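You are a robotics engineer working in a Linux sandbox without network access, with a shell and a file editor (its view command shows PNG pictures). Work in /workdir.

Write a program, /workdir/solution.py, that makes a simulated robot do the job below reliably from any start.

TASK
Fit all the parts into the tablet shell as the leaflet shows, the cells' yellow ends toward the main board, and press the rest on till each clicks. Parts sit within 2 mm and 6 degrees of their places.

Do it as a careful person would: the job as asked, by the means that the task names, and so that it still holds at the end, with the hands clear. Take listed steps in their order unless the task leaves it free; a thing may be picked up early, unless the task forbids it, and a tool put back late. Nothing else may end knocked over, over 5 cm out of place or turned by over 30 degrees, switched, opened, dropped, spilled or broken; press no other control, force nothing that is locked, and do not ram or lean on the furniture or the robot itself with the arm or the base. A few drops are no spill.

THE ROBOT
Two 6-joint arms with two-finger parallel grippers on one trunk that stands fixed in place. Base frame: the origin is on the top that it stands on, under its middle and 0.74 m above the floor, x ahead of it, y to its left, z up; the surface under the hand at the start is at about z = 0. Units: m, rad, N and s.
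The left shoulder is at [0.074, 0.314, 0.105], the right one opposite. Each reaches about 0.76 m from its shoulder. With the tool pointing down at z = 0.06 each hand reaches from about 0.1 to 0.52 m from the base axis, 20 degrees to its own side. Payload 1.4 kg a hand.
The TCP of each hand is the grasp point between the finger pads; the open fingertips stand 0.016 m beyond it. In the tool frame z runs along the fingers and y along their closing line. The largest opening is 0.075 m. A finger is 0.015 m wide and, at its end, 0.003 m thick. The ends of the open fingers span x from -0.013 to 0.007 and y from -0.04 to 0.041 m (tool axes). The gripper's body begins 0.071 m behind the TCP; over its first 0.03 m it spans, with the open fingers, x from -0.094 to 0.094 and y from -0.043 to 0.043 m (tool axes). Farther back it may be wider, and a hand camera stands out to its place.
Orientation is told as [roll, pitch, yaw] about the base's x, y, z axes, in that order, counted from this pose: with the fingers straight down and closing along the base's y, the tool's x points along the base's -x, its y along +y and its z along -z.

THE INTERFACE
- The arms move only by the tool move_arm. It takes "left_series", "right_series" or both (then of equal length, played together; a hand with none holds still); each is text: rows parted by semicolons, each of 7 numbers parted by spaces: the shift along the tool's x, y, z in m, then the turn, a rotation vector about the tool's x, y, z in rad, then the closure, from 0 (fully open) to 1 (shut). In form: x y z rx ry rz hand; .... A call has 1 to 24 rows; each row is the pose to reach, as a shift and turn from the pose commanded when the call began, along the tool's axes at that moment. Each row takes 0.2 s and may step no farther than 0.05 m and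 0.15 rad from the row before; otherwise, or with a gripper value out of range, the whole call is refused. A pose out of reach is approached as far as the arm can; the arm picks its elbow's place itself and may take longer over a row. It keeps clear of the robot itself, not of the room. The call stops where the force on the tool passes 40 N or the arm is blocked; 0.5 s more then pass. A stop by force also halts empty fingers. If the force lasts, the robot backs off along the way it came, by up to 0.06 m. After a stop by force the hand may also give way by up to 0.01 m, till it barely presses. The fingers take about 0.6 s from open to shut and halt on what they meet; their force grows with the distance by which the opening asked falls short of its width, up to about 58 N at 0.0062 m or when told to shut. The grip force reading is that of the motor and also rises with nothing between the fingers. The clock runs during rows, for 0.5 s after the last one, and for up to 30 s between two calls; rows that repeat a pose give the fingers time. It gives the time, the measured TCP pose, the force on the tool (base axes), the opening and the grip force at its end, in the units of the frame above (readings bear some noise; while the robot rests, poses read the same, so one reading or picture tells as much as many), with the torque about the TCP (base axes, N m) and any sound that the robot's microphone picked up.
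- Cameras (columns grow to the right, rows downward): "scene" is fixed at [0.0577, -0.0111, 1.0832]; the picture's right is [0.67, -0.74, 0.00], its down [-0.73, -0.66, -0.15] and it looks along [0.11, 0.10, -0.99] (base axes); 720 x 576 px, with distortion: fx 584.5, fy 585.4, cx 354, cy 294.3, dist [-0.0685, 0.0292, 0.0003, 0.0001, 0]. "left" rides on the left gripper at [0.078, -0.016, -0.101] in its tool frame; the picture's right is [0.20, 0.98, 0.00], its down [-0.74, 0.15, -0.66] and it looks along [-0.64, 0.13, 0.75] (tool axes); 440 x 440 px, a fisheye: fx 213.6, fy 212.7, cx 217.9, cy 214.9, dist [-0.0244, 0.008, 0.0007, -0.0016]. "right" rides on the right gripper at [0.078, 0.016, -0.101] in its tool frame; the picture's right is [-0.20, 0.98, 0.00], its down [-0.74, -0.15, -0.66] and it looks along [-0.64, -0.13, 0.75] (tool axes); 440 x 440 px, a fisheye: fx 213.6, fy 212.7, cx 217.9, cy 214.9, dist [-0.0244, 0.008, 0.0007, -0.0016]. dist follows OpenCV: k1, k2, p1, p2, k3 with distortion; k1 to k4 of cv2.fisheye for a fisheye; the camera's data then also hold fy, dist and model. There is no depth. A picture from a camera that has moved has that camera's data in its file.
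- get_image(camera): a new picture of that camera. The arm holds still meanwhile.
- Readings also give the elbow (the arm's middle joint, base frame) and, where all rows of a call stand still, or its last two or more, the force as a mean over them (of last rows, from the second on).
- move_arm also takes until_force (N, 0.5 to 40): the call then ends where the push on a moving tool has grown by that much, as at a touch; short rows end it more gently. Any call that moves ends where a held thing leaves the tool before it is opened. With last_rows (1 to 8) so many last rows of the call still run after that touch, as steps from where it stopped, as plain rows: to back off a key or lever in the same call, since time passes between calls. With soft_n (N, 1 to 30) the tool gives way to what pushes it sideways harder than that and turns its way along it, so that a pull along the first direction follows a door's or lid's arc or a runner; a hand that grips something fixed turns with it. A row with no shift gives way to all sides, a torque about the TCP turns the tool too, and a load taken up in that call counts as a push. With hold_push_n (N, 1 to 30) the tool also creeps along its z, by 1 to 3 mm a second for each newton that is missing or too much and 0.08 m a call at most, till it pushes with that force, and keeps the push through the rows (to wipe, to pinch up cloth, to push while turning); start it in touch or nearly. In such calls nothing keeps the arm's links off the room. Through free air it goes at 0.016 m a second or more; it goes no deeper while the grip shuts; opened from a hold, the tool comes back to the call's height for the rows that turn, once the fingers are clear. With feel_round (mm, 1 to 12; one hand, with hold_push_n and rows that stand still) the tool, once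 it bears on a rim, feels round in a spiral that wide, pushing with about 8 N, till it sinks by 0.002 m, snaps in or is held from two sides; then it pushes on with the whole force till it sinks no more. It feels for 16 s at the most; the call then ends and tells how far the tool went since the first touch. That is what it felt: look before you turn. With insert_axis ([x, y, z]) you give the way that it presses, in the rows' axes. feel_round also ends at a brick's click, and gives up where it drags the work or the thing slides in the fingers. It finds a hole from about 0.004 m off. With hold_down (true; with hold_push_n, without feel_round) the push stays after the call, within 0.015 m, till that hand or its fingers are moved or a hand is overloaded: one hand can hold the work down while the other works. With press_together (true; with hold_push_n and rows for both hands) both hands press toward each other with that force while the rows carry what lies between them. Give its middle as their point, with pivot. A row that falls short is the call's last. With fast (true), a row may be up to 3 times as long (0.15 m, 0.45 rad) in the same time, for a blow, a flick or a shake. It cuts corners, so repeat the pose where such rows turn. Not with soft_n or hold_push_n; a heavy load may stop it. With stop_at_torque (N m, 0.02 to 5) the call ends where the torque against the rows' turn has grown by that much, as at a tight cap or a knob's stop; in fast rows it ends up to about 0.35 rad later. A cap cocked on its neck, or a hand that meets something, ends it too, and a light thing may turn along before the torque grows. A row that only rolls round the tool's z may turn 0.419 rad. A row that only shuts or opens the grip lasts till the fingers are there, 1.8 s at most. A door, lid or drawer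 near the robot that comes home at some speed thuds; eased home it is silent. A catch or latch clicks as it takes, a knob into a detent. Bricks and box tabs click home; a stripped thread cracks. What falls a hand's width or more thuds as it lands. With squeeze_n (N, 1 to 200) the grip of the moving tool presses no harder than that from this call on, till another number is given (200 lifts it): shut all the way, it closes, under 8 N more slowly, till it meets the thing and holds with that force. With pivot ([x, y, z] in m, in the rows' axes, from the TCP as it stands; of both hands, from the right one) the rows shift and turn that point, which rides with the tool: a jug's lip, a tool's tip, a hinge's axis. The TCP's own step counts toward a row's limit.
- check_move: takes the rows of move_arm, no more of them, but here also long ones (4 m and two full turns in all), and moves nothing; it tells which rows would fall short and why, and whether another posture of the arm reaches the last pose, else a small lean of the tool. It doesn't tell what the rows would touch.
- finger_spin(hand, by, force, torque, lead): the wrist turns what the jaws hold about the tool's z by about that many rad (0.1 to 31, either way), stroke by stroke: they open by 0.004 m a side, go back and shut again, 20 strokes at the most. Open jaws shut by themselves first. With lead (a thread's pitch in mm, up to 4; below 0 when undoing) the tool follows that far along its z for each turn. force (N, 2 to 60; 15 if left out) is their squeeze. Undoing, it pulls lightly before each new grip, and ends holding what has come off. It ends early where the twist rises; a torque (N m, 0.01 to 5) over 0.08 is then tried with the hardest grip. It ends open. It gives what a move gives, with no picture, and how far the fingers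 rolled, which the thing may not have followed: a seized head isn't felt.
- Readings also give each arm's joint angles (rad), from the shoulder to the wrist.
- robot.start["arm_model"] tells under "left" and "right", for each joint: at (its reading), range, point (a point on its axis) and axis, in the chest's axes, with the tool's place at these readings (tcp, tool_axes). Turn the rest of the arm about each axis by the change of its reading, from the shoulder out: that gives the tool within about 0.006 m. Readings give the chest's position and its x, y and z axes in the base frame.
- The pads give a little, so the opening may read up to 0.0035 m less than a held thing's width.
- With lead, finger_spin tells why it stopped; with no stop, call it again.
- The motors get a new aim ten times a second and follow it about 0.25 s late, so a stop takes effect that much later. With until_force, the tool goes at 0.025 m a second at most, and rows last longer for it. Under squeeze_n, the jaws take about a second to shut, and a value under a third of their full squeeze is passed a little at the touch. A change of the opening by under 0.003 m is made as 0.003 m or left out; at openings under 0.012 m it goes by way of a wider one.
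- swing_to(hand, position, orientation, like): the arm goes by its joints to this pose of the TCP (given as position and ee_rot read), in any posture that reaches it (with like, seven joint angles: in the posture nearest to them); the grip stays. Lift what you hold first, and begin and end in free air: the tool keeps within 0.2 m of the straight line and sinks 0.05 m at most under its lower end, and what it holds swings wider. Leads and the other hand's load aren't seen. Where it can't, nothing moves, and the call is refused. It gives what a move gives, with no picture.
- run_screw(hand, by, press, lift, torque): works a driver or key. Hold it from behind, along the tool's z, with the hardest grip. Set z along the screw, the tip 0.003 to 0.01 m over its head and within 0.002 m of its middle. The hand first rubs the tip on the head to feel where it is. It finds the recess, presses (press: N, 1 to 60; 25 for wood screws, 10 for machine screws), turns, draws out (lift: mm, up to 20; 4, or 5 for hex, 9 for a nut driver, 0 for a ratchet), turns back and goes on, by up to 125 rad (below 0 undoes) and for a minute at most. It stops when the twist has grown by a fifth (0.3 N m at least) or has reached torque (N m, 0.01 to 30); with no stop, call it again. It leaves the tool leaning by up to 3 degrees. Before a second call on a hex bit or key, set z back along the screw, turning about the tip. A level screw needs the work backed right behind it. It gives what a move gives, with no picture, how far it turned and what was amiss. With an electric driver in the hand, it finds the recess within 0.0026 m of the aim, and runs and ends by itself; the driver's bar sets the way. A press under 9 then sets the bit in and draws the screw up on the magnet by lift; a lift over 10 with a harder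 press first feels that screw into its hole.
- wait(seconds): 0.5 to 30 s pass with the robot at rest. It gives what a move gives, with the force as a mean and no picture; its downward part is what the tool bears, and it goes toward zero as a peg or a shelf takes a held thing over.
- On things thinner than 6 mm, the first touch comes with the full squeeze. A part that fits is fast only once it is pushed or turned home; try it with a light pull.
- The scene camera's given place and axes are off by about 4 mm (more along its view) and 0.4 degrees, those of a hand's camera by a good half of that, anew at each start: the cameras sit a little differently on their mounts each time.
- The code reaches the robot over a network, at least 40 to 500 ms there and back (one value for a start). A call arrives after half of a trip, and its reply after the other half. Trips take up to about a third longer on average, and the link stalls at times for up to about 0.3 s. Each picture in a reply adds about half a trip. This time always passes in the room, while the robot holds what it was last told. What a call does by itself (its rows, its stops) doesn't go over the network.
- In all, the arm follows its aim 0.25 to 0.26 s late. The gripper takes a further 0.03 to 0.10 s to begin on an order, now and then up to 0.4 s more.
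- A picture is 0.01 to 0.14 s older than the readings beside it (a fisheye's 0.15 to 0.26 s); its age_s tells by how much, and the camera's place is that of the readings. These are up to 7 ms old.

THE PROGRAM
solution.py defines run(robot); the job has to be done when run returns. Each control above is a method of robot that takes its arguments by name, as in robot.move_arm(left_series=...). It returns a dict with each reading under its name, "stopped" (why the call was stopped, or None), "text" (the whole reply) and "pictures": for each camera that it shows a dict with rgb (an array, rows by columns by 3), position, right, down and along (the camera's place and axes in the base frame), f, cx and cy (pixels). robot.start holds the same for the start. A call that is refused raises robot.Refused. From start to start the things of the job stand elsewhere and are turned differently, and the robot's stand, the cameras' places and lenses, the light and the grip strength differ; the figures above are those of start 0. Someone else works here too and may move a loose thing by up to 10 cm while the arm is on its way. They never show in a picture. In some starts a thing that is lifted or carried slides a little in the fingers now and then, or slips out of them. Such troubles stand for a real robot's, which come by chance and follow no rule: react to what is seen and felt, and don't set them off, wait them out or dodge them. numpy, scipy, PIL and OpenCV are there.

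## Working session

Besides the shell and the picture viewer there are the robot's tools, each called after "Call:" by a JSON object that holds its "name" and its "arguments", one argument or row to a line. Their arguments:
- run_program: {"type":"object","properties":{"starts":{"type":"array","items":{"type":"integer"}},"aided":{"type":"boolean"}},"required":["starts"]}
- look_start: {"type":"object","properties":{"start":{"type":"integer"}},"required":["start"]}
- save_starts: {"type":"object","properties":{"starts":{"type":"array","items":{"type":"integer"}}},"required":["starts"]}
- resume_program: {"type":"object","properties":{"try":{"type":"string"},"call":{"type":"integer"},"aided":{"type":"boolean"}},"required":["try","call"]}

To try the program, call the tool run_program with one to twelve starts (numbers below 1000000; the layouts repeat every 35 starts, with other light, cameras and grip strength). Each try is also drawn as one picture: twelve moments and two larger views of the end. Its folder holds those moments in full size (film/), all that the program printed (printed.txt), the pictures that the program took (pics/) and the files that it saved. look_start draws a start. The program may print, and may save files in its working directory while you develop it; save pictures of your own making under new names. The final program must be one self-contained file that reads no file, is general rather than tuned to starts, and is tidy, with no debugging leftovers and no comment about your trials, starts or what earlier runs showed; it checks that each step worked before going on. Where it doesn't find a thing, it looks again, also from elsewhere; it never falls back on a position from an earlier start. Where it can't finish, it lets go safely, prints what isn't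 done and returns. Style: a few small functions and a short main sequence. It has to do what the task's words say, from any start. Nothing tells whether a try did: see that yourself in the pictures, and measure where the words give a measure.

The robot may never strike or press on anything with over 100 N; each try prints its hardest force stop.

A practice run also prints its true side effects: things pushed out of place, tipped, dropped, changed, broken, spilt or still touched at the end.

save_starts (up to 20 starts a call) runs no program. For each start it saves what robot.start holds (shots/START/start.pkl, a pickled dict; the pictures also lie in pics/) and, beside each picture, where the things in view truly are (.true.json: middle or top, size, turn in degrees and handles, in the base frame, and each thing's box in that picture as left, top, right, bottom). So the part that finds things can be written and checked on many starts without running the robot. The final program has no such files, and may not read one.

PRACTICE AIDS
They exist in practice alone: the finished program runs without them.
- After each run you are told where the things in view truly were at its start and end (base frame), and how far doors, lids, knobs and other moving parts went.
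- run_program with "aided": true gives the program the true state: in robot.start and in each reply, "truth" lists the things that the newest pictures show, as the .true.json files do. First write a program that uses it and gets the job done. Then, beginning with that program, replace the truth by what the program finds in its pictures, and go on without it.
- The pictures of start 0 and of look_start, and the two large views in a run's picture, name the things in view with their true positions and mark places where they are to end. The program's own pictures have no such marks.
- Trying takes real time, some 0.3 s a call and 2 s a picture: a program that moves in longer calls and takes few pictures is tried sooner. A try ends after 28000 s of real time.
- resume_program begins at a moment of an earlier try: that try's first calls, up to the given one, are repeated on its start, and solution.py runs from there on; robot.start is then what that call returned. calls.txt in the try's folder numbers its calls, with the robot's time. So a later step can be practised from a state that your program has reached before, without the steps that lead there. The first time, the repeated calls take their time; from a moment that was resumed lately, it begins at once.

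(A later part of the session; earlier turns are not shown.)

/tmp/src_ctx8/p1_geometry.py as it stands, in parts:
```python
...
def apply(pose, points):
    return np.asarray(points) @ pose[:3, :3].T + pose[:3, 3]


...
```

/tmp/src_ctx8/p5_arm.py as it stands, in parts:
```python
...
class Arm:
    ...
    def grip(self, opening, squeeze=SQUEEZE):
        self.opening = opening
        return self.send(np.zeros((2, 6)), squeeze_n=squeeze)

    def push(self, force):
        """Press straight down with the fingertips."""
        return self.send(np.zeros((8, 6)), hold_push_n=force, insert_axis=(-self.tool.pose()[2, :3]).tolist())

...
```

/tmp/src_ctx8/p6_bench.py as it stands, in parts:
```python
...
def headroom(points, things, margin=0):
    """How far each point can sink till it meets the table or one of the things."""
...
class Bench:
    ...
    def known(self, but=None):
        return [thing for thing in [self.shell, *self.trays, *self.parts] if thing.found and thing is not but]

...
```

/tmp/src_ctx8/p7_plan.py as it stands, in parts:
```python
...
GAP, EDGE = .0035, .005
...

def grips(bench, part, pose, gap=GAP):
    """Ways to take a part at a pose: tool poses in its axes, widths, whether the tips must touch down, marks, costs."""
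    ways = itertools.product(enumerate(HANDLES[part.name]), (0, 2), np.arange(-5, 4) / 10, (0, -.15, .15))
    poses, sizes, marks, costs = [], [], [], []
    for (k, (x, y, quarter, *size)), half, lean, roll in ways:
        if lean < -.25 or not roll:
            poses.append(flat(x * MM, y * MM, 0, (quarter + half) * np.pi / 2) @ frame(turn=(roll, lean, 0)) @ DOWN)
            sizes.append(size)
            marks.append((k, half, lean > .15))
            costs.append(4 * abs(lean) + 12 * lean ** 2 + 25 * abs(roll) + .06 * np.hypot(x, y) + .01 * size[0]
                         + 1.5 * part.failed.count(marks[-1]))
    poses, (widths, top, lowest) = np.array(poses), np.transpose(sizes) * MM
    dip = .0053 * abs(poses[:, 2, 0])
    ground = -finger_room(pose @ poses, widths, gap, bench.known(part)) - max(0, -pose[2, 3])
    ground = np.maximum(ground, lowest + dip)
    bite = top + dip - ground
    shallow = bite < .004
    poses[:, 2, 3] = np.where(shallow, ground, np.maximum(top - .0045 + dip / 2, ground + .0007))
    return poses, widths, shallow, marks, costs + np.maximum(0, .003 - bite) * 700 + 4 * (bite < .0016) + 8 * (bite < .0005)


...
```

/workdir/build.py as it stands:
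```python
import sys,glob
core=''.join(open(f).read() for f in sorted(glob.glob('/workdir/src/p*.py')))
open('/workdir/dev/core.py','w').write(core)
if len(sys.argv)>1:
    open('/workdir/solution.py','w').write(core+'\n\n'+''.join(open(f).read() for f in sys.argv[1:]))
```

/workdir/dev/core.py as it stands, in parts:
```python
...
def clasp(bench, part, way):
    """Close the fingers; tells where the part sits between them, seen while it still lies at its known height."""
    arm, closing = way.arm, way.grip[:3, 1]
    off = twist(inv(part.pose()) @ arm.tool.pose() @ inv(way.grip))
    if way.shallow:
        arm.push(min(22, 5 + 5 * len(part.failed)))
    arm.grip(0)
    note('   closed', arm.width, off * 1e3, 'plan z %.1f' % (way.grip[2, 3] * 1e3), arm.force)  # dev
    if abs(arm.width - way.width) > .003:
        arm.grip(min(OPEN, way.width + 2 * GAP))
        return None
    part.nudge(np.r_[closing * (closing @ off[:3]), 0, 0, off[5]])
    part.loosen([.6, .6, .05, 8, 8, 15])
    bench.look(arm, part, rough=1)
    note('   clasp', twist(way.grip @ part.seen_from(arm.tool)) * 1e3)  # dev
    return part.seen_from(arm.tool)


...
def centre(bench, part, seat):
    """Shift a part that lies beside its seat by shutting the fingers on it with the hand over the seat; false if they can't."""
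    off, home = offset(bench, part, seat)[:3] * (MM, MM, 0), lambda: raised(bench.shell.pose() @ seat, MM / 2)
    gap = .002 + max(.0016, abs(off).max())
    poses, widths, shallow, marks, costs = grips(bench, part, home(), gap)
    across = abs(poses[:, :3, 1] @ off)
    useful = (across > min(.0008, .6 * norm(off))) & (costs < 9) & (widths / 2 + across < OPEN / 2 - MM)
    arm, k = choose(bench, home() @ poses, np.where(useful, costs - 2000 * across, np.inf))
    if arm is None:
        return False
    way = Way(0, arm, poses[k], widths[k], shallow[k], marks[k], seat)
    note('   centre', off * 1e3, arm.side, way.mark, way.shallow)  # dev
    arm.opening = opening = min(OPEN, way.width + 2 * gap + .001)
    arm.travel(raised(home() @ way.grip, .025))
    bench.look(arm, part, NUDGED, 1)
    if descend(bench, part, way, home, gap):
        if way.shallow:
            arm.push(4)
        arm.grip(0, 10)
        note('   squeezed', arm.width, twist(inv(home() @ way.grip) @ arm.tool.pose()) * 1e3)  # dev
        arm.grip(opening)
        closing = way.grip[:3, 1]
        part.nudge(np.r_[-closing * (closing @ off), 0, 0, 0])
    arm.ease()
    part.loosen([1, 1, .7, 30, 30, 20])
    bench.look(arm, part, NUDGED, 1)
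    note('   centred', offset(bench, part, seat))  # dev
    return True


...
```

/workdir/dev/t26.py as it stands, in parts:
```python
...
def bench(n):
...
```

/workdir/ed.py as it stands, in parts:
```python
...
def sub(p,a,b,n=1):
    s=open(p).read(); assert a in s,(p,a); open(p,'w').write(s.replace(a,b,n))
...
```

View /workdir/v/a.png

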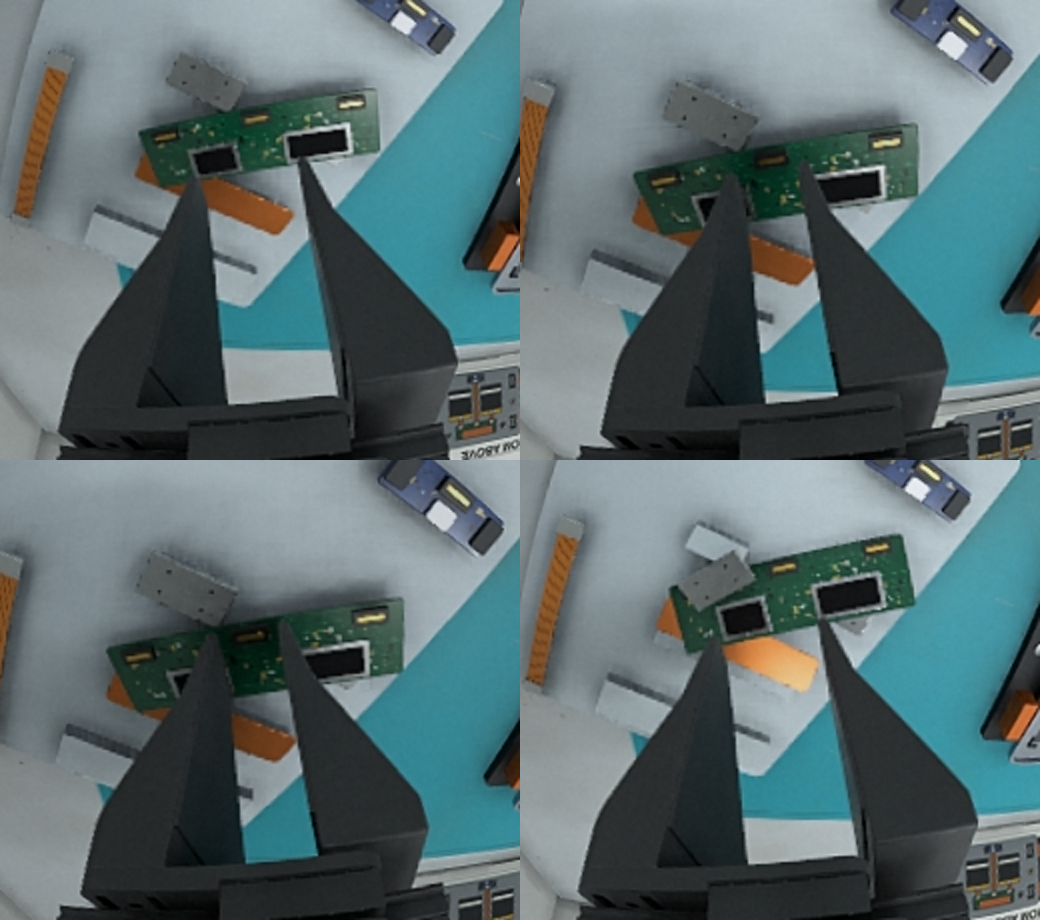

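```bash
cd /workdir && python3 ls.py 26; for f in runs/026_start*/log.txt; do echo == $f; grep -E "PART|centre|squeezed" $f | awk '/PART/{p=$4" "$5} /centre |squeezed|centred/{print p, $0}' | cut -c1-130; done
```

```text
210 |  !lean !lean f f f | 23:mabo R6 cdpP+ | 68:chbo | 116:ce L2~ | 131:ce L2 c !left LOST f | 150:ce | 176:ce L3 ctd+ | 207:mo | 240:laca | 280:smca L8 !chk L9 !chk L9 !chk L10 !chk L10 !chk L10 cdppP+ | 325:sp | 359:sp | 394:sp | 427:sp | 465:loca R5 c~d~pP+ | 528:shca | 569:lori | 608:shri | 643:shri L4~~ | 657:shri | 698:sp R4 cdpppps !reachppp !lean+ END787
217 | 22:mabo R2 cdppppsppppspppps | 144:mabo | 187:chbo R6 cd | 213:chbo R2 cdsss | 295:chbo | 337:ce R2 ctdss+ | 399:ce L14 f | 443:ce R7 ctd | 471:ce R2 cds+ | 510:mo L2 cdspP+ | 564:laca L2 cdspP+ | 623:smca R2 cdsP+ | 679:sp L2 cdssppppspppps | 814:sp L1 cdppppsppppspppps | 932:sp L1 cdppppsppppspppps | 1043:sp L1 cdppppsppppspppps | 1158:sp L1 cdppppssppppspppp | 1298:sp L1 cdppppsppppspppps | 1436:sp L1 cdppppsppppspppps | 1554:sp L1 cdppppsppppspppps | 1684:sp L1 cdppppsppppspppps | 1824:sp L1 cdppppsppppspppps | 1954:sp L1 cdppppsppppspppps | 2073:sp L1 cdppppsppppspppps | 2185:sp L1 cdppppsppppspppps | 2307:sp L1 cdppppsppppspppps | 2431:sp L1 cdppppsppppspppps END2550
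221 | 25:mabo R8 R2 cdsppppsppppspppp | 161:mabo R2 cdppppsppppspppps | 291:mabo R2 cdppppsppppspppps | 410:mabo R2 cdppppsppppspppps | 537:mabo R2 cdppppsppppspppps | 670:mabo R2 cdppppsppppspppps | 792:mabo R2 cdppppsppppspppps | 907:mabo R2 cdppppsppppspppps | 1028:mabo R2 cdppppsppppspppps | 1147:mabo R2 cdppppsppppspppps | 1266:mabo R2 cdppppsppppspppps | 1385:mabo R2 cdppppsppppspppps | 1502:mabo R2 cdppppsppppspppps | 1619:mabo R2 cdppppsppppspppps | 1737:mabo R2 cdppppsppppspppps END1858
226 | 17:mabo R4 R4 R4 ctdpP+ | 70:chbo | 109:ce R5 cd+ | 139:ce L5 cd+ | 177:mo | 212:laca | 248:smca | 281:sp | 313:sp R1 cdppppspP+ | 374:sp | 406:sp | 452:loca | 486:shca | 533:lori | 571:shri | 607:shri R1 cd | 636:shri | 669:sp R2 cdP+ END719
232 |  !lean !lean f !lean !lean !lean !lean !lean !lean f END139
254 | 22:mabo R5 cdpP+ | 61:chbo R5 cdpppP+ | 105:ce R4 ct !reachd+ | 130:ce R2 !chk | 160:mo L2 cdppppspP+ | 235:laca | 274:smca L4 cd~ppP+ | 323:sp | 362:sp | 395:sp L3 c~dpppp+ | 439:sp L4 cd | 460:sp | 496:loca | 527:shca | 564:lori | 607:shri | 651:shri | 694:sp R2 cdppppsppppspppppppp | 835:sp R4 cdppppssppppspppp | 953:sp R2 cdppppsppppspppps | 1069:sp R9 cdppppsppppspppps | 1191:sp R9 c !leftppppss | 1256:sp L4 cdppppspppppppppppppppp | 1394:sp R4 cdppppspppppppppppppppp | 1519:sp R4 cdppppsppppspppps | 1645:sp R8 cdppppppppppppppppspppp | 1779:sp R9 cdppppsppppspppppppp | 1904:sp L6 cdpP+ END1956
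== runs/026_start210/log.txt
spreader 0  744  897    centre [ 0.02 -0.24  0.  ] right (2, 2, np.False_) False
spreader 0  762  915    squeezed 0.0172 [-1.35  0.44 -0.48 -2.88 -1.06  0.07]
spreader 0  766  919    centred [-0.32 -0.45  0.12 -9.87 -3.64 -0.19]
== runs/026_start217/log.txt
main board   69  104    centre [0.02 0.38 0.  ] right (6, 2, np.False_) True
main board   80  117    squeezed 0.0317 [-0.52  0.43  0.23  4.24  6.81  4.71]
main board   84  120    centred [-0.19  0.02  0.91 -4.55 -1.61 20.62]
main board  101  139    centre [-0.16  0.28  0.  ] right (6, 2, np.False_) True
main board  110  151    squeezed 0.0313 [-0.14 -0.17  0.01  3.62 -2.84 -1.77]
main board  114  154    centred [-0.3   0.46  0.89 -7.42 -0.5   8.22]
main board  131  172    centre [-0.84  0.45  0.  ] right (1, 0, np.False_) True
main board  140  186    squeezed 0.0112 [-0.41 -0.5  -0.64 -2.26 -1.74  4.8 ]
main board  144  190    centred [ 0.43 -0.17  1.25 -7.31 -7.45 15.66]
charging board  240  295    centre [ 3.54 -0.06  0.  ] right (1, 0, np.False_) True
charging board  249  308    squeezed 0.0112 [-0.31  0.23 -0.02 -0.07  6.81  1.47]
charging board  253  311    centred [  0.87  -1.32  -0.02 -22.5  -20.83  -2.33]
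charging board  254  311    centre [ 0.87 -1.32 -0.  ] right (1, 0, np.False_) True
charging board  263  322    squeezed 0.0112 [ 0.62 -0.27  0.09 -6.98 -1.76  5.62]
charging board  267  326    centred [   0.76   -4.33    1.28 -180.28  -35.32  -31.43]
charging board  268  326    centre [ 0.76 -4.33  0.  ] right (1, 0, np.False_) True
charging board  291  348    squeezed 0.0 [ -4.33   3.22  -3.31 -13.71 -13.46   6.2 ]
charging board  295  351    centred [  -0.54   -4.4     0.9  -178.19  -16.25  -19.82]
cell 0  373  426    centre [-1.69  1.8   0.  ] right (0, 2, np.False_) False
cell 0  381  434    squeezed 0.0655 [-0.4  -0.53  0.85  0.99  2.98  3.11]
cell 0  385  437    centred [-1.58 -0.24  1.71 -4.52 39.02 -1.74]
cell 0  386  437    centre [-1.58 -0.24  0.  ] right (1, 0, np.False_) False
cell 0  394  449    squeezed 0.0544 [ 0.45 -0.59  0.74 -1.29  2.33 -1.3 ]
cell 0  398  452    centred [ 0.21 -0.59  0.65 -9.45 11.21  3.09]
cell 2  497  588    centre [1.63 0.62 0.  ] right (1, 0, np.False_) False
cell 2  505  598    squeezed 0.0544 [ 0.46 -0.97  0.89  2.31  5.88 -3.02]
cell 2  509  601    centred [ -0.07  -0.32   0.49  -6.73 -16.72   1.45]
motor 0  537  633    centre [0.83 2.1  0.  ] left (0, 0, np.False_) True
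motor 0  548  644    squeezed 0.0158 [-3.59  0.84  2.69 -1.06 -7.94  0.01]
motor 0  552  647    centred [ -0.12   0.26   1.97   8.65 -47.14   0.24]
large camera  590  683    centre [ 0.55 -1.48  0.  ] left (0, 0, np.False_) True
large camera  601  695    squeezed 0.0187 [-1.28  0.86  2.73  0.53 -6.75 -0.49]
large camera  605  697    centred [  0.5   -0.24   1.1  -32.09 -15.91  -4.09]
small camera  656  753    centre [1.85 1.04 0.  ] right (1, 0, np.False_) True
small camera  665  765    squeezed 0.0148 [-1.35  0.09  2.46 -0.62 -2.01  0.52]
small camera  669  768    centred [ 0.43  0.35  1.18 11.84 -5.24 15.16]
speaker 0  710  811    centre [3.05 0.76 0.  ] left (1, 0, np.False_) False
speaker 0  718  820    squeezed 0.0198 [-1.23 -0.85  1.32  2.17 -0.25 -6.09]
speaker 0  722  823    centred [  1.22   0.31   0.52 -11.44 -62.6   23.56]
speaker 0  723  823    centre [1.22 0.31 0.  ] left (1, 0, np.False_) False
speaker 0  735  834    squeezed 0.0194 [ 0.05  0.16  0.14 -1.6   1.74  1.69]
speaker 0  739  838    centred [  0.06  -0.99   1.49 -20.51 -40.08   3.8 ]
speaker 0  756  857    centre [ 0.24 -1.47  0.  ] left (0, 0, np.False_) True
speaker 0  771  875    squeezed 0.0378 [ -3.71   1.31   2.92  -0.34 -15.71  -4.13]
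speaker 0  775  878    centred [ 0.17 -0.02 -0.24 -9.4  -6.78 -2.24]
speaker 0  790  895    centre [ 0.21 -0.02 -0.  ] left (1, 0, np.False_) False
speaker 0  810  916    squeezed 0.0194 [ 1.53  0.41  0.6   3.52  3.34 -3.25]
speaker 0  814  919    centred [ -0.26  -0.52   0.67 -15.36  -1.21   5.15]
speaker 1  854  959    centre [ 0.47 -0.87  0.  ] left (0, 0, np.False_) True
speaker 1  867  975    squeezed 0.0378 [ -3.67   0.8    2.87  -4.13 -22.45  -2.29]
speaker 1  871  978    centred [ 0.43  0.14 -0.11 -2.84 -4.61 12.25]
speaker 1  886  995    centre [ 0.48  0.35 -0.  ] left (1, 0, np.False_) False
speaker 1  898 1010    squeezed 0.0194 [-0.42 -0.03  0.85 -0.26 -1.21 -2.23]
speaker 1  902 1014    centred [  0.1   -0.06   0.55 -11.33  16.45  19.93]
speaker 1  917 1030    centre [ 0.19 -0.67  0.  ] left (0, 0, np.False_) True
speaker 1  928 1046    squeezed 0.0378 [ -1.99   0.67   2.97  -3.63 -13.39  -1.53]
speaker 1  932 1050    centred [ 0.29  0.24  0.03  0.09  1.88 10.65]
speaker 2  974 1093    centre [ 0.34 -0.91  0.  ] left (0, 0, np.False_) True
speaker 2  983 1111    squeezed 0.0382 [-0.66  0.04  2.85  0.5  -4.41  2.  ]
speaker 2  987 1114    centred [ 0.17  0.23  0.12 -4.11  1.49 -6.71]
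speaker 2 1002 1131    centre [ 0.26  0.33 -0.  ] left (0, 0, np.False_) True
speaker 2 1011 1145    squeezed 0.0382 [-0.05 -0.36  2.83  1.79  0.72 -1.83]
speaker 2 1015 1148    centred [ 0.36  0.28 -0.15 -0.32 -6.45 -1.88]
speaker 2 1030 1164    centre [ 0.31  0.43 -0.  ] left (0, 0, np.False_) True
speaker 2 1039 1179    squeezed 0.0382 [-1.11 -0.06  2.68  3.66 -0.73 -4.41]
speaker 2 1043 1182    centred [ 0.26  0.29 -0.06 -5.57  0.64 -7.04]
speaker 3 1081 1222    centre [ 0.43 -1.08  0.  ] left (0, 0, np.False_) True
speaker 3 1090 1240    squeezed 0.0385 [-0.92 -0.05  2.64  0.58 -0.72  1.51]
speaker 3 1094 1243    centred [ 0.37 -0.05 -0.01 -3.94  1.79  0.69]
speaker 3 1113 1262    centre [0.36 0.03 0.  ] left (1, 0, np.False_) False
speaker 3 1123 1275    squeezed 0.0194 [-0.38 -0.1  -0.24  3.66  2.41 -2.78]
speaker 3 1127 1278    centred [ 0.23 -0.15  0.43 -7.5   3.29  2.58]
speaker 3 1142 1296    centre [ 0.43 -0.46  0.  ] left (1, 0, np.False_) False
speaker 3 1154 1308    squeezed 0.0194 [ 0.64 -0.21 -0.37  0.82  1.44  2.49]
speaker 3 1158 1311    centred [  0.01  -0.72   1.72 -33.95  21.08   5.78]
speaker 4 1214 1362    centre [-0.62 -0.68  0.  ] left (1, 0, np.False_) False
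speaker 4 1232 1378    squeezed 0.0194 [-1.66 -0.47 -0.88  1.68 -5.31 -0.15]
speaker 4 1236 1381    centred [  0.14  -1.32   3.19 -46.72  81.99  -1.84]
speaker 4 1237 1381    centre [ 0.14 -1.32  0.  ] left (0, 0, np.False_) True
speaker 4 1246 1399    squeezed 0.0382 [-1.2  -0.48  2.97 -1.54 -7.61  3.53]
speaker 4 1250 1402    centred [  0.31   0.46   0.05 -23.41  -1.11  -9.72]
speaker 4 1267 1419    centre [ 0.36  0.41 -0.  ] left (0, 0, np.False_) True
speaker 4 1280 1434    squeezed 0.0331 [ -4.53   0.68   0.57  -1.   -20.64  -1.73]
speaker 4 1284 1437    centred [ 0.36  0.22 -0.06  0.58 -5.9  -0.55]
speaker 5 1356 1509    centre [ 0.44 -1.08  0.  ] left (0, 0, np.False_) True
speaker 5 1369 1529    squeezed 0.0382 [-0.44  0.21  3.19  1.73  0.49 -0.92]
speaker 5 1373 1533    centred [  0.41   0.13  -0.09 -15.64  -5.69 -15.9 ]
speaker 5 1388 1550    centre [ 0.47  0.24 -0.  ] left (1, 0, np.False_) False
speaker 5 1402 1566    squeezed 0.0194 [-0.42 -0.38 -1.41  5.51 -0.09  5.32]
speaker 5 1406 1570    centred [ 0.35 -0.42  0.36  3.94 11.35 -4.47]
speaker 5 1421 1587    centre [ 0.51 -0.77  0.  ] left (0, 0, np.False_) True
speaker 5 1432 1603    squeezed 0.0331 [ -7.07   0.26   1.26  -2.49 -26.92  -1.87]
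speaker 5 1436 1606    centred [ 0.29  0.34 -0.02 -0.53  1.84 -1.39]
speaker 6 1480 1650    centre [ 0.39 -1.28  0.  ] left (0, 0, np.False_) True
speaker 6 1489 1664    squeezed 0.0378 [ 0.15 -0.33  3.12  2.86  5.01  0.62]
speaker 6 1493 1667    centred [ 0.17  0.31  0.03 -4.23  2.32 -2.56]
speaker 6 1508 1684    centre [ 0.36  0.29 -0.  ] left (0, 0, np.False_) True
speaker 6 1521 1698    squeezed 0.0378 [ -3.62   0.21   3.12  -0.62 -11.41   1.43]
speaker 6 1525 1701    centred [  0.42  -0.06  -0.36  -3.95 -12.87   0.97]
speaker 6 1540 1718    centre [ 0.45  0.29 -0.  ] left (1, 0, np.False_) False
speaker 6 1550 1732    squeezed 0.0194 [-0.36 -0.13  0.85 -0.19  1.66 -1.62]
speaker 6 1554 1735    centred [  0.27  -0.02   0.3  -10.59  14.73   3.76]
speaker 7 1600 1778    centre [ 0.62 -0.82  0.  ] left (1, 0, np.False_) False
speaker 7 1608 1787    squeezed 0.0194 [-1.15  0.15  0.32 -1.61 -2.68 -2.28]
speaker 7 1612 1790    centred [ -0.02  -1.04   2.06 -37.08  23.04   8.18]
speaker 7 1629 1809    centre [ 0.19 -1.79  0.  ] left (0, 0, np.False_) True
speaker 7 1644 1831    squeezed 0.0378 [-2.38  0.7   2.64  1.83 -5.83 -2.48]
speaker 7 1648 1834    centred [ 0.02  0.22 -0.05  1.21 -1.09  2.87]
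speaker 7 1663 1851    centre [ 0.11  0.22 -0.  ] left (0, 0, np.False_) True
speaker 7 1680 1870    squeezed 0.0385 [-1.44 -0.07  3.19 -1.25 -8.09 -0.54]
speaker 7 1684 1873    centred [ 0.1   0.18 -0.14 11.13 -9.38  9.92]
speaker 8 1734 1924    centre [ 0.39 -0.49  0.  ] left (1, 0, np.False_) False
speaker 8 1746 1937    squeezed 0.0194 [-1.13 -0.34 -1.2   2.74 -1.32 -0.87]
speaker 8 1750 1941    centred [  0.36  -0.83   2.14 -37.75  30.04   5.69]
speaker 8 1771 1963    centre [ 0.54 -1.42  0.  ] left (0, 0, np.False_) True
speaker 8 1792 1986    squeezed 0.0378 [ 0.59 -0.02  2.85  0.91  6.01  2.23]
speaker 8 1796 1989    centred [  0.41   0.36   0.01   0.79 -11.66   2.95]
speaker 8 1811 2006    centre [ 0.47  0.45 -0.  ] left (0, 0, np.False_) True
speaker 8 1820 2020    squeezed 0.0382 [-0.1  -0.26  2.72  2.21  1.93  0.11]
speaker 8 1824 2023    centred [ 0.44  0.23 -0.12 -0.87 -5.88  3.34]
speaker 9 1866 2069    centre [ 0.39 -1.11  0.  ] left (0, 0, np.False_) True
speaker 9 1879 2087    squeezed 0.0331 [ -4.05   0.66   0.75  -1.67 -15.14  -0.01]
speaker 9 1883 2090    centred [ 0.25  0.33 -0.09 -9.24 -8.77 -3.7 ]
speaker 9 1900 2108    centre [ 0.45  0.64 -0.  ] left (0, 0, np.False_) True
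speaker 9 1915 2123    squeezed 0.0331 [ -5.07   0.43   0.71  -2.82 -21.15   1.36]
speaker 9 1919 2126    centred [  0.29  -0.02  -0.2  -15.31 -10.19  -3.37]
speaker 9 1938 2147    centre [ 0.35  0.21 -0.  ] left (1, 0, np.False_) False
speaker 9 1950 2163    squeezed 0.0194 [-0.12  0.08 -1.02  1.67 -5.34  2.12]
speaker 9 1954 2166    centred [ -0.12  -0.23   0.24 -15.14   1.26  -1.72]
speaker 10 1990 2202    centre [ 0.17 -1.11  0.  ] left (0, 0, np.False_) True
speaker 10 2001 2218    squeezed 0.0378 [-1.62 -0.54  2.79 -1.21 -8.38  3.04]
speaker 10 2005 2221    centred [ 0.15  0.17  0.1  -0.37  0.28  0.78]
speaker 10 2024 2241    centre [ 0.3   0.35 -0.  ] left (0, 0, np.False_) True
speaker 10 2035 2253    squeezed 0.0378 [-3.46  0.01  3.04  2.52 -7.32 -5.55]
speaker 10 2039 2256    centred [  0.34   0.14  -0.2   16.76 -12.27  13.23]
speaker 10 2054 2273    centre [ 0.32  0.36 -0.  ] left (0, 0, np.False_) True
speaker 10 2069 2289    squeezed 0.0378 [ -1.66  -0.08   3.1   -3.35 -11.6   -1.74]
speaker 10 2073 2292    centred [ 0.32  0.18 -0.14 16.68  3.75 12.86]
speaker 11 2113 2335    centre [ 0.48 -0.59  0.  ] left (1, 0, np.False_) False
speaker 11 2121 2344    squeezed 0.0194 [-1.02 -0.5   1.02 -2.21 -2.72 -0.49]
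speaker 11 2125 2347    centred [  0.42  -0.61   1.73 -38.84   8.83  12.  ]
speaker 11 2140 2365    centre [ 0.5  -0.91  0.  ] left (0, 0, np.False_) True
speaker 11 2149 2383    squeezed 0.0385 [ 0.35 -0.38  2.96  1.59 -0.2   4.04]
speaker 11 2153 2386    centred [ 0.46  0.24 -0.03 -4.59 -2.6  15.99]
speaker 11 2172 2406    centre [ 0.52  0.5  -0.  ] left (0, 0, np.False_) True
speaker 11 2181 2420    squeezed 0.0378 [-1.24  0.04  3.24  1.27 -5.69 -1.35]
speaker 11 2185 2423    centred [  0.58   0.25  -0.35   5.42 -14.12  14.54]
speaker 12 2233 2473    centre [ 0.48 -0.55  0.  ] left (1, 0, np.False_) False
speaker 12 2241 2482    squeezed 0.0194 [ 0.8   0.16  1.38 -0.24  5.34 -2.53]
speaker 12 2245 2485    centred [  0.31  -0.85   1.8  -32.26  17.56   2.33]
speaker 12 2260 2503    centre [ 0.42 -1.12  0.  ] left (0, 0, np.False_) True
speaker 12 2271 2519    squeezed 0.0331 [ -4.27   0.77   0.97  -0.23 -17.54   2.63]
speaker 12 2275 2522    centred [ 0.37  0.43  0.13 -2.87  3.75 -3.99]
speaker 12 2294 2542    centre [ 0.62  0.58 -0.  ] left (0, 0, np.False_) True
speaker 12 2303 2552    squeezed 0.0378 [-0.73  0.16  2.82 -1.5  -7.05  1.76]
speaker 12 2307 2555    centred [ 0.57  0.09 -0.22 -1.32 -6.88  0.43]
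speaker 13 2349 2600    centre [ 0.41 -0.9   0.  ] left (0, 0, np.False_) True
speaker 13 2362 2616    squeezed 0.0378 [ -0.63   0.07   2.77  -1.66 -10.57  -0.56]
speaker 13 2366 2619    centred [ 0.38 -0.01 -0.02 -4.44  1.44  3.9 ]
speaker 13 2381 2636    centre [ 0.54  0.17 -0.  ] left (1, 0, np.False_) False
< truncated lines 172-198 >
...87    centred [  0.2    0.22   1.33 -41.38 -25.93   7.22]
main board  236  305    centre [0.12 0.28 0.  ] right (6, 0, np.False_) True
main board  247  318    squeezed 0.0316 [ 1.7  -0.17  0.92 -5.74  0.55 -1.27]
main board  251  321    centred [  0.19   0.3    1.33 -33.63 -24.83  -1.53]
main board  266  339    centre [0.04 0.31 0.  ] right (6, 0, np.False_) True
main board  287  359    squeezed 0.0316 [ 0.82 -0.18  0.78 -6.46  2.34 -2.37]
main board  291  362    centred [  0.01  -0.32   1.4  -28.63 -21.72   5.12]
main board  329  400    centre [0.08 0.25 0.  ] right (6, 0, np.False_) True
main board  342  413    squeezed 0.0316 [  0.2    1.02   0.52 -10.12   2.96  -2.03]
main board  346  416    centred [  0.12   0.19   1.25 -33.8  -23.7    9.41]
main board  361  433    centre [0.2  0.28 0.  ] right (6, 0, np.False_) True
main board  376  449    squeezed 0.0316 [ 1.33 -0.13  0.97  0.6   1.25 -3.87]
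main board  380  452    centred [ -0.03  -0.38   1.39 -29.18 -24.13   3.34]
main board  395  469    centre [-0.23  0.24  0.  ] right (6, 0, np.False_) True
main board  406  481    squeezed 0.0316 [ 1.46  0.48  0.92 -0.33  1.56 -3.08]
main board  410  484    centred [  0.14  -0.21   1.43 -28.25 -24.88  19.81]
main board  454  527    centre [0.2  0.34 0.  ] right (6, 0, np.False_) True
main board  463  537    squeezed 0.0316 [-0.1   0.81  0.65  0.13  2.74  6.04]
main board  467  540    centred [  0.02   0.32   1.39 -20.08 -20.7    4.94]
main board  484  560    centre [-0.05  0.22  0.  ] right (6, 0, np.False_) True
main board  493  570    squeezed 0.0316 [ 0.64 -0.45  0.77 -0.77  5.57  2.58]
main board  497  574    centred [  0.03  -0.29   1.47 -19.05 -19.69   1.82]
main board  514  592    centre [0.05 0.19 0.  ] right (6, 0, np.False_) True
main board  533  610    squeezed 0.0316 [ -0.02  -0.47   0.67 -10.49   5.12   1.3 ]
main board  537  614    centred [  0.08  -0.35   1.43 -22.94 -16.69  -3.31]
main board  587  661    centre [ 0.16 -0.02  0.  ] right (1, 0, np.False_) True
main board  600  678    squeezed 0.0112 [-0.55 -0.12 -0.51  1.81 -2.75 -2.2 ]
main board  604  681    centred [  0.38  -0.37   2.11 -10.19 -29.06  10.  ]
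main board  621  700    centre [-0.03 -0.14  0.  ] right (6, 2, np.False_) True
main board  636  719    squeezed 0.0316 [-1.06 -1.03  0.84  1.03 -2.81 -2.  ]
main board  640  722    centred [ -0.12  -0.31   1.59 -11.17 -16.02   8.39]
main board  655  739    centre [-0.32  0.26  0.  ] right (6, 2, np.False_) True
main board  666  751    squeezed 0.0316 [-0.28  0.16  0.7   0.18 -1.52  9.81]
main board  670  755    centred [ -0.02   0.05   1.47 -12.23 -14.97   1.2 ]
main board  715  804    centre [0.07 0.13 0.  ] right (6, 0, np.False_) True
main board  724  814    squeezed 0.0316 [ 0.75 -0.69  1.16 -0.38  4.37 -3.25]
main board  728  818    centred [  0.35   0.1    1.42 -24.33 -21.43  15.57]
main board  747  838    centre [0.05 0.35 0.  ] right (6, 0, np.False_) True
main board  758  851    squeezed 0.0316 [ 0.75 -0.06  0.55 -1.47 -1.56 -2.93]
main board  762  854    centred [ -0.06  -0.03   1.42 -26.3  -22.1    5.36]
main board  779  873    centre [0.2  0.11 0.  ] right (1, 0, np.False_) True
main board  788  887    squeezed 0.0112 [ 0.22 -0.14 -0.55 -1.17 -2.55 -4.7 ]
main board  792  890    centred [  0.4   -0.16   1.96 -11.35 -28.09  14.16]
main board  836  934    centre [-0.09 -0.04  0.  ] right (1, 0, np.False_) True
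main board  845  948    squeezed 0.0112 [ 0.05  0.43 -0.55  0.26 -3.08 -1.87]
main board  849  951    centred [  0.33  -0.23   1.97 -11.6  -32.01   2.23]
main board  864  968    centre [ 0.07 -0.19  0.  ] right (6, 2, np.False_) True
main board  873  982    squeezed 0.0316 [ 0.33  0.04  0.59  1.79 -1.26 -0.72]
main board  877  985    centred [ -0.11  -0.18   1.56  -9.47 -14.02  -4.89]
main board  892 1003    centre [-0.26  0.2   0.  ] right (1, 0, np.False_) True
main board  903 1018    squeezed 0.0112 [-0.    0.39 -0.41 -1.51 -4.57 -3.07]
main board  907 1022    centred [  0.42  -0.32   2.06 -11.47 -26.58  -2.31]
main board  949 1064    centre [-0.01  0.23  0.  ] right (6, 0, np.False_) True
main board  958 1075    squeezed 0.0316 [ 0.32 -0.72  0.71  0.38  2.6   0.16]
main board  962 1078    centred [  0.09  -0.23   1.37 -28.2  -23.12   1.03]
main board  979 1097    centre [-0.02  0.22  0.  ] right (6, 0, np.False_) True
main board  994 1112    squeezed 0.0316 [  0.24   0.45   0.84 -12.05   6.74  -2.34]
main board  998 1116    centred [  0.     0.24   1.36 -22.11 -23.55   7.63]
main board 1013 1133    centre [-0.21  0.31  0.  ] right (6, 0, np.False_) True
main board 1024 1145    squeezed 0.0316 [ 1.73  0.39  0.59 -1.06  7.94 -6.45]
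main board 1028 1148    centred [  0.05   0.3    1.53 -20.65 -21.13  15.06]
main board 1068 1186    centre [-0.    0.14  0.  ] right (6, 0, np.False_) True
main board 1083 1201    squeezed 0.0316 [-0.85  1.03  0.89  0.68 -1.69  0.95]
main board 1087 1204    centred [  0.15  -0.44   1.34 -30.08 -22.35  13.1 ]
main board 1102 1222    centre [0.02 0.25 0.  ] right (6, 0, np.False_) True
main board 1113 1234    squeezed 0.0316 [-0.22  0.19  0.63 -1.89  1.4  -4.21]
main board 1117 1238    centred [ -0.22  -0.01   1.46 -26.3  -20.58   6.61]
main board 1134 1256    centre [-0.3   0.15  0.  ] right (1, 0, np.False_) True
main board 1143 1270    squeezed 0.0116 [ 0.28  0.04 -0.61  1.18 -0.82  0.29]
main board 1147 1273    centred [  0.38  -0.11   1.92 -13.53 -25.98  15.44]
main board 1189 1316    centre [-0.16  0.25  0.  ] right (6, 0, np.False_) True
main board 1202 1330    squeezed 0.0316 [-0.38  0.57  0.68 -5.46  0.49  2.7 ]
main board 1206 1334    centred [ -0.08   0.14   1.4  -26.77 -24.56   4.1 ]
main board 1223 1352    centre [-0.11  0.26  0.  ] right (6, 0, np.False_) True
main board 1234 1365    squeezed 0.0316 [ 1.23  0.7   0.66 -4.35  5.28 -1.61]
main board 1238 1368    centred [ -0.02   0.03   1.47 -21.63 -20.     9.13]
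main board 1253 1385    centre [-0.03  0.25  0.  ] right (6, 0, np.False_) True
main board 1262 1396    squeezed 0.0316 [ 0.18  0.23  0.7  -1.88 -1.43 -3.41]
main board 1266 1399    centred [  0.16   0.33   1.41 -22.99 -19.85   3.96]
main board 1308 1439    centre [0.02 0.15 0.  ] right (6, 0, np.False_) True
main board 1321 1453    squeezed 0.0316 [-0.37 -0.91  1.   -4.65  1.95 -3.52]
main board 1325 1456    centred [  0.12   0.31   1.4  -26.47 -20.13  -0.63]
main board 1342 1475    centre [0.02 0.32 0.  ] right (6, 0, np.False_) True
main board 1351 1486    squeezed 0.0316 [-0.69  0.83  0.78 -0.53  5.78 -3.49]
main board 1355 1489    centred [  0.09  -0.3    1.4  -25.76 -21.23   7.87]
main board 1372 1508    centre [-0.15 -0.08  0.  ] right (1, 0, np.False_) True
main board 1381 1522    squeezed 0.0112 [ 1.5   0.05 -0.49  0.92 -2.24 -3.13]
main board 1385 1526    centred [  0.41  -0.12   1.95  -3.   -27.08  14.65]
main board 1425 1566    centre [-0.09  0.14  0.  ] right (6, 0, np.False_) True
main board 1434 1577    squeezed 0.0316 [ 0.79 -0.41  0.57 -0.06  1.37 -2.6 ]
main board 1438 1580    centred [ -0.14  -0.23   1.45 -26.96 -23.72   6.03]
main board 1455 1599    centre [0.04 0.27 0.  ] right (6, 0, np.False_) True
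main board 1466 1612    squeezed 0.0316 [ 2.56  0.53  0.63 -3.86  5.54 -2.29]
main board 1470 1615    centred [  0.04   0.27   1.46 -19.77 -20.03   1.22]
main board 1487 1634    centre [-0.09  0.35  0.  ] right (6, 0, np.False_) True
main board 1498 1647    squeezed 0.0316 [ 0.41  0.76  0.95 -7.6   4.47 -2.03]
main board 1502 1650    centred [  0.05   0.32   1.46 -21.78 -22.11  10.03]
main board 1542 1689    centre [-0.2   0.06  0.  ] right (1, 0, np.False_) True
main board 1555 1707    squeezed 0.0112 [ 0.04 -0.73 -0.16 -2.6  -2.75  1.6 ]
main board 1559 1710    centred [  0.23  -0.2    2.08 -11.26 -30.95   9.71]
main board 1576 1729    centre [ 0.14 -0.33  0.  ] right (6, 2, np.False_) True
main board 1587 1745    squeezed 0.0316 [ 1.45  0.46  0.74  3.24 -1.14  4.12]
main board 1591 1748    centred [ -0.09  -0.04   1.5   -5.43 -12.42   1.  ]
main board 1606 1765    centre [-0.33  0.36  0.  ] right (6, 2, np.False_) True
main board 1615 1777    squeezed 0.0316 [-0.67 -0.74  0.8   1.66  6.01 -7.  ]
main board 1619 1780    centred [ -0.19  -0.09   1.38  -7.96 -12.67  15.3 ]
main board 1662 1828    centre [0.07 0.2  0.  ] right (6, 0, np.False_) True
main board 1671 1840    squeezed 0.0316 [ 0.24  0.66  0.59 -1.28  0.53 -2.29]
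main board 1675 1843    centred [  0.08  -0.18   1.4  -20.27 -22.01  11.04]
main board 1692 1863    centre [0.04 0.2  0.  ] right (6, 0, np.False_) True
main board 1705 1877    squeezed 0.0316 [ 0.57  0.42  0.83 -1.56  2.01 -3.93]
main board 1709 1881    centred [  0.08   0.07   1.42 -22.26 -22.05   0.83]
main board 1724 1898    centre [-0.07  0.34  0.  ] right (6, 0, np.False_) True
main board 1733 1909    squeezed 0.0316 [ 0.69 -0.1   0.48 -0.04  2.06 -1.17]
main board 1737 1912    centred [  0.12  -0.39   1.39 -24.9  -22.09   8.56]
main board 1779 1955    centre [-0.08  0.12  0.  ] right (6, 0, np.False_) True
main board 1788 1965    squeezed 0.0316 [0.26 0.05 0.81 0.29 3.26 1.21]
main board 1792 1969    centred [ -0.1   -0.05   1.31 -30.51 -23.34   5.37]
main board 1807 1986    centre [0.04 0.2  0.  ] right (6, 0, np.False_) True
main board 1822 2002    squeezed 0.0316 [ 0.66 -0.37  0.5  -6.2   0.97  0.45]
main board 1826 2005    centred [  0.03  -0.22   1.45 -22.79 -18.78   0.01]
main board 1841 2022    centre [-0.18  0.03  0.  ] right (1, 0, np.False_) True
main board 1852 2037    squeezed 0.0112 [ 1.62 -0.24 -0.64 -0.69  0.13 -1.57]
main board 1856 2041    centred [  0.34  -0.32   2.1  -12.66 -29.56   4.47]
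== runs/026_start226/log.txt
speaker 0  349  503    centre [0.08 0.49 0.  ] right (0, 2, np.False_) True
speaker 0  358  518    squeezed 0.0377 [-0.28 -0.14  2.26  0.47  1.35  3.5 ]
speaker 0  362  522    centred [ -0.18   0.02   1.61  -8.63 -11.     3.05]
== runs/026_start232/log.txt
== runs/026_start254/log.txt
motor 0  211  294    centre [-0.52 -0.06  0.  ] left (1, 0, np.False_) True
motor 0  220  309    squeezed 0.0159 [ 0.08 -0.32  2.75  4.38 -0.09 -1.27]
motor 0  224  312    centred [ -0.31   0.     1.25  26.73 -25.81  -0.43]
spreader 0  744  919    centre [-0.05 -0.78  0.  ] right (1, 2, np.False_) False
spreader 0  758  934    squeezed 0.0174 [ 0.86 -0.33 -0.27 -3.21 -0.9   2.43]
spreader 0  762  938    centred [-0.03 -0.54  0.27  5.97 -7.38  0.77]
spreader 0  779  958    centre [-0.2  -0.46 -0.  ] right (1, 2, np.False_) False
spreader 0  793  974    squeezed 0.0174 [ 1.3   0.01  0.43 -2.5   1.62  1.6 ]
spreader 0  797  977    centred [-0.18 -0.3  -0.16  4.3   0.36  2.33]
spreader 1  881 1073    centre [-0.01 -0.45  0.  ] right (1, 2, np.False_) False
spreader 1  893 1087    squeezed 0.0174 [ 0.72  1.02  0.67 -0.45  1.33  0.12]
spreader 1  897 1090    centred [ 0.24 -1.48  0.06 -0.22 -6.74 10.66]
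spreader 1  898 1090    centre [ 0.24 -1.48  0.  ] right (1, 2, np.False_) False
spreader 1  906 1100    squeezed 0.0174 [0.01 0.09 0.16 0.4  1.94 0.52]
spreader 1  910 1103    centred [  0.45   0.82   0.07   8.21  -7.24 -25.5 ]
spreader 1  925 1122    centre [ 0.2   0.95 -0.  ] right (1, 2, np.False_) False
spreader 1  933 1132    squeezed 0.0174 [ 0.65 -0.31  0.49 -1.55  3.61  0.59]
spreader 1  937 1135    centred [ 0.5   0.08 -0.34 -6.8  -1.68  5.47]
spreader 2  995 1201    centre [-0.52  1.59  0.  ] right (1, 2, np.False_) False
spreader 2 1005 1213    squeezed 0.0174 [-0.15  1.27  0.44 -1.74  0.64 -1.12]
spreader 2 1009 1216    centred [-0.16 -0.67 -0.01  1.22 -3.02 -3.36]
spreader 2 1024 1235    centre [-0.17 -0.58  0.  ] right (1, 2, np.False_) False
spreader 2 1036 1248    squeezed 0.0174 [ 0.46 -0.48 -1.25  1.52 -2.15 -0.33]
spreader 2 1040 1252    centred [  0.16   0.13  -0.01   8.91  -3.27 -10.72]
spreader 2 1057 1273    centre [ 0.01  0.36 -0.  ] right (1, 2, np.False_) False
spreader 2 1065 1283    squeezed 0.0174 [ 0.36  0.47  0.51 -1.66  2.6  -0.36]
spreader 2 1069 1286    centred [ 0.23 -1.6  -0.01  7.05 -4.26  3.24]
spreader 3 1111 1332    centre [ 0.31 -0.47  0.  ] right (1, 2, np.False_) False
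spreader 3 1123 1345    squeezed 0.0174 [-0.53  0.55  0.02  0.82  1.16  0.61]
spreader 3 1127 1349    centred [ 0.21 -0.82  0.25  4.76 -8.21 -6.6 ]
spreader 3 1142 1368    centre [ 0.19 -0.81  0.  ] right (1, 2, np.False_) False
spreader 3 1152 1379    squeezed 0.0174 [-1.47 -0.16  0.14  2.55 -3.93 -3.13]
spreader 3 1156 1383    centred [ 0.49  0.44  0.16  5.52 -6.65  1.11]
spreader 3 1175 1405    centre [0.58 0.72 0.  ] right (1, 2, np.False_) False
spreader 3 1187 1419    squeezed 0.0178 [ 0.13  0.85  0.27 -1.05  0.06 -0.  ]
spreader 3 1191 1422    centred [ 0.74 -0.73 -0.06  2.2  -3.36  4.35]
spreader 4 1229 1466    centre [ 1.25 -2.94  0.  ] right (1, 2, np.False_) False
spreader 4 1237 1476    squeezed 0.0174 [-0.77  0.41  0.19 -1.29  1.75 -6.7 ]
spreader 4 1241 1479    centred [  1.85   1.43  -0.04 -13.73  -0.31  -4.95]
spreader 4 1242 1479    centre [ 1.85  1.43 -0.  ] right (1, 2, np.False_) False
spreader 4 1252 1491    squeezed 0.0174 [ 0.94  0.29  0.37 -1.93  0.21 -1.61]
spreader 4 1256 1494    centred [  2.26  -0.08  -0.28 -33.04  -6.36  16.69]
spreader 5 1316 1571    centre [ 0.16 -0.15  0.  ] left (1, 0, np.False_) False
spreader 5 1328 1585    squeezed 0.0174 [ 0.71  0.06  0.42  4.89  1.63 -6.13]
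spreader 5 1332 1588    centred [ 0.14 -0.35  0.74 -7.39 10.9  15.89]
spreader 6 1443 1736    centre [0.01 0.1  0.  ] right (1, 2, np.False_) False
spreader 6 1453 1748    squeezed 0.0174 [-0.18  0.27  0.28 -0.5   0.36 -0.11]
spreader 6 1457 1752    centred [-0.23 -0.19 -0.1   0.19 -1.99  8.82]
spreader 7 1573 1891    centre [-0.12 -0.48  0.  ] right (1, 2, np.False_) False
spreader 7 1581 1901    squeezed 0.0174 [-0.42  0.76  0.26 -1.66  0.19 -3.45]
spreader 7 1585 1904    centred [-0.04 -0.62  0.09  0.24 -2.79  7.48]
spreader 7 1602 1925    centre [-0.09 -0.64 -0.  ] right (1, 2, np.False_) False
spreader 7 1612 1937    squeezed 0.0174 [-0.03  0.47 -0.2   0.12  2.04  0.41]
spreader 7 1616 1941    centred [ 0.03 -0.31 -0.11  8.17 -0.69 -3.87]
spreader 7 1631 1960    centre [ 0.04 -0.3  -0.  ] right (1, 2, np.False_) False
spreader 7 1641 1972    squeezed 0.0174 [ 0.65  0.37  0.13  0.26 -2.73 -1.71]
spreader 7 1645 1975    centred [-0.2  -0.57  0.04 11.07 -3.81  5.64]
spreader 8 1749 2097    centre [0.53 0.43 0.  ] right (1, 2, np.False_) False
spreader 8 1759 2109    squeezed 0.0174 [ 0.37  0.56  0.23  0.55  0.99 -4.81]
spreader 8 1763 2113    centred [ 0.63 -0.47 -0.14  4.94 -3.29  6.11]
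spreader 9 1825 2184    centre [-0.43  1.32  0.  ] right (1, 2, np.False_) False
spreader 9 1835 2196    squeezed 0.0174 [-0.68  0.53  0.34 -0.23  0.97 -1.6 ]
spreader 9 1839 2200    centred [-0.57 -0.05  0.15  2.37 15.08  7.88]
spreader 9 1854 2218    centre [-0.48  0.48  0.  ] right (1, 2, np.False_) False
spreader 9 1866 2232    squeezed 0.0174 [-0.38  0.36 -0.35  0.2  -1.01 -2.15]
spreader 9 1870 2236    centred [-0.3  -0.2  -0.3  14.29  1.9   2.61]
```

```bash
cd /workdir && cat ed.py | head -20 && python3 - <<'E'
from ed import *
sub(P,"def grips(bench, part, pose, gap=GAP):\n    \"\"\"Ways to take a part at a pose: tool poses in its axes, widths, whether the tips must touch down, marks, costs.\"\"\"",
 "def grips(bench, part, pose, gap=GAP, enough=.004):\n    \"\"\"Ways to take a part at a pose: tool poses in its axes, widths, whether the tips must touch down, marks, costs.\n\n    They touch down where they can't get enough of the part's sides between them otherwise.\"\"\"")
sub(P,"""    ground = np.maximum(ground, lowest + dip)
    bite = top + dip - ground
    shallow = bite < .004
""","""    ground = np.maximum(ground, lowest + dip)
    bite = top + dip - ground
    shallow = bite < enough
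    costs += 2 * (lowest > 0) * (headroom(apply(pose, poses[:, :3, 3] + (0, 0, .002)), bench.known(part)) > .005)
""")
sub(J,"grips(bench, part, home(), gap)","grips(bench, part, home(), gap, np.inf)")
sub(J,"""        if way.shallow:
            arm.push(4)
        arm.grip(0, 10)""","""        arm.push(4)
        arm.grip(0, 10)""")
E
grep -n "costs" src/p7_plan.py | head; 
```

```text
G='/workdir/src/p1_geometry.py'; S='/workdir/src/p2_shapes.py'; W='/workdir/src/p3_belief.py'; V='/workdir/src/p4_vision.py'; F='/workdir/src/p4b_search.py'
A='/workdir/src/p5_arm.py'; B='/workdir/src/p6_bench.py'; P='/workdir/src/p7_plan.py'; J='/workdir/src/p8_job.py'
def sub(p,a,b,n=1):
    s=open(p).read(); assert a in s,(p,a); open(p,'w').write(s.replace(a,b,n))
def between(p,a,b,new):
    s=open(p).read(); i=s.index(a); j=s.index(b,i) if b else len(s); open(p,'w').write(s[:i]+new+s[j:])
40:    """Ways to take a part at a pose: tool poses in its axes, widths, whether the tips must touch down, marks, costs.
44:    poses, sizes, marks, costs = [], [], [], []
50:            costs.append(4 * abs(lean) + 12 * lean ** 2 + 25 * abs(roll) + .06 * np.hypot(x, y) + .01 * size[0]
58:    costs += 2 * (lowest > 0) * (headroom(apply(pose, poses[:, :3, 3] + (0, 0, .002)), bench.known(part)) > .005)
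60:    return poses, widths, shallow, marks, costs + np.maximum(0, .003 - bite) * 700 + 4 * (bite < .0016) + 8 * (bite < .0005)
68:def choose(bench, poses, costs, limit=np.inf):
73:        total = np.where(strains < limit, strains, np.inf) + costs + moves
111:    poses, widths, shallow, marks, costs = grips(bench, part, part.pose())
113:    picks = {arm: costs + strain(bench, arm, part.pose() @ poses) + .5 * arm.parked for arm in bench.arms}
```

```bash
cd /workdir && python3 - <<'E'
from ed import *
sub(P,"""    costs += 2 * (lowest > 0) * (headroom(apply(pose, poses[:, :3, 3] + (0, 0, .002)), bench.known(part)) > .005)
""","""    tipping = (lowest > 0) & (headroom(apply(pose, poses[:, :3, 3] + (0, 0, .002)), bench.known(part)) > .005)
""")
sub(P,"""    return poses, widths, shallow, marks, costs + np.maximum(0, .003 - bite) * 700 + 4 * (bite < .0016) + 8 * (bite < .0005)""",
"""    costs = costs + np.maximum(0, .003 - bite) * 700 + 4 * (bite < .0016) + 8 * (bite < .0005) + 3 * tipping
    return poses, widths, shallow, marks, costs""")
E
python3 build.py exp/main.py && cd dev && time python3 t26.py "[21,15,0]" | cut -c1-250
```

```text
21 2s mabo:R4h6s/0.2 chbo:R4 ce:R3 ce:L4/0.1 mo:L2 laca:L2/0.1 smca:R2 sp:L2 sp:L2 sp:R4/0.3 sp:R3/0.1 loca:R2 shca:R2 lori:R2 shri:R2 shri:R2 sp:R3
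15 2s mabo:R2h6s chbo:R4 ce:R2 ce:L4/0.2 mo:R2 laca:R2 smca:R2 sp:L2/0.1 sp:R2/0.1 sp:R2 sp:R2 loca:R2 shca:R2 lori:R2 shri:R2 shri:R2 sp:R3
0 4s mabo:R7h5s/0.1 chbo:R3s ce:L4 ce:L2 mo:L2 laca:L2 smca:L9 sp:L2 sp:L2 sp:L2 sp:L2 loca:R5/0.3 shca:R4/0.2 lori:R2/0.1 shri:R2/0.1 shri:R5/0.3 sp:R4/0.2
real	0m8.177s
user	0m8.284s
sys	0m0.084s
```

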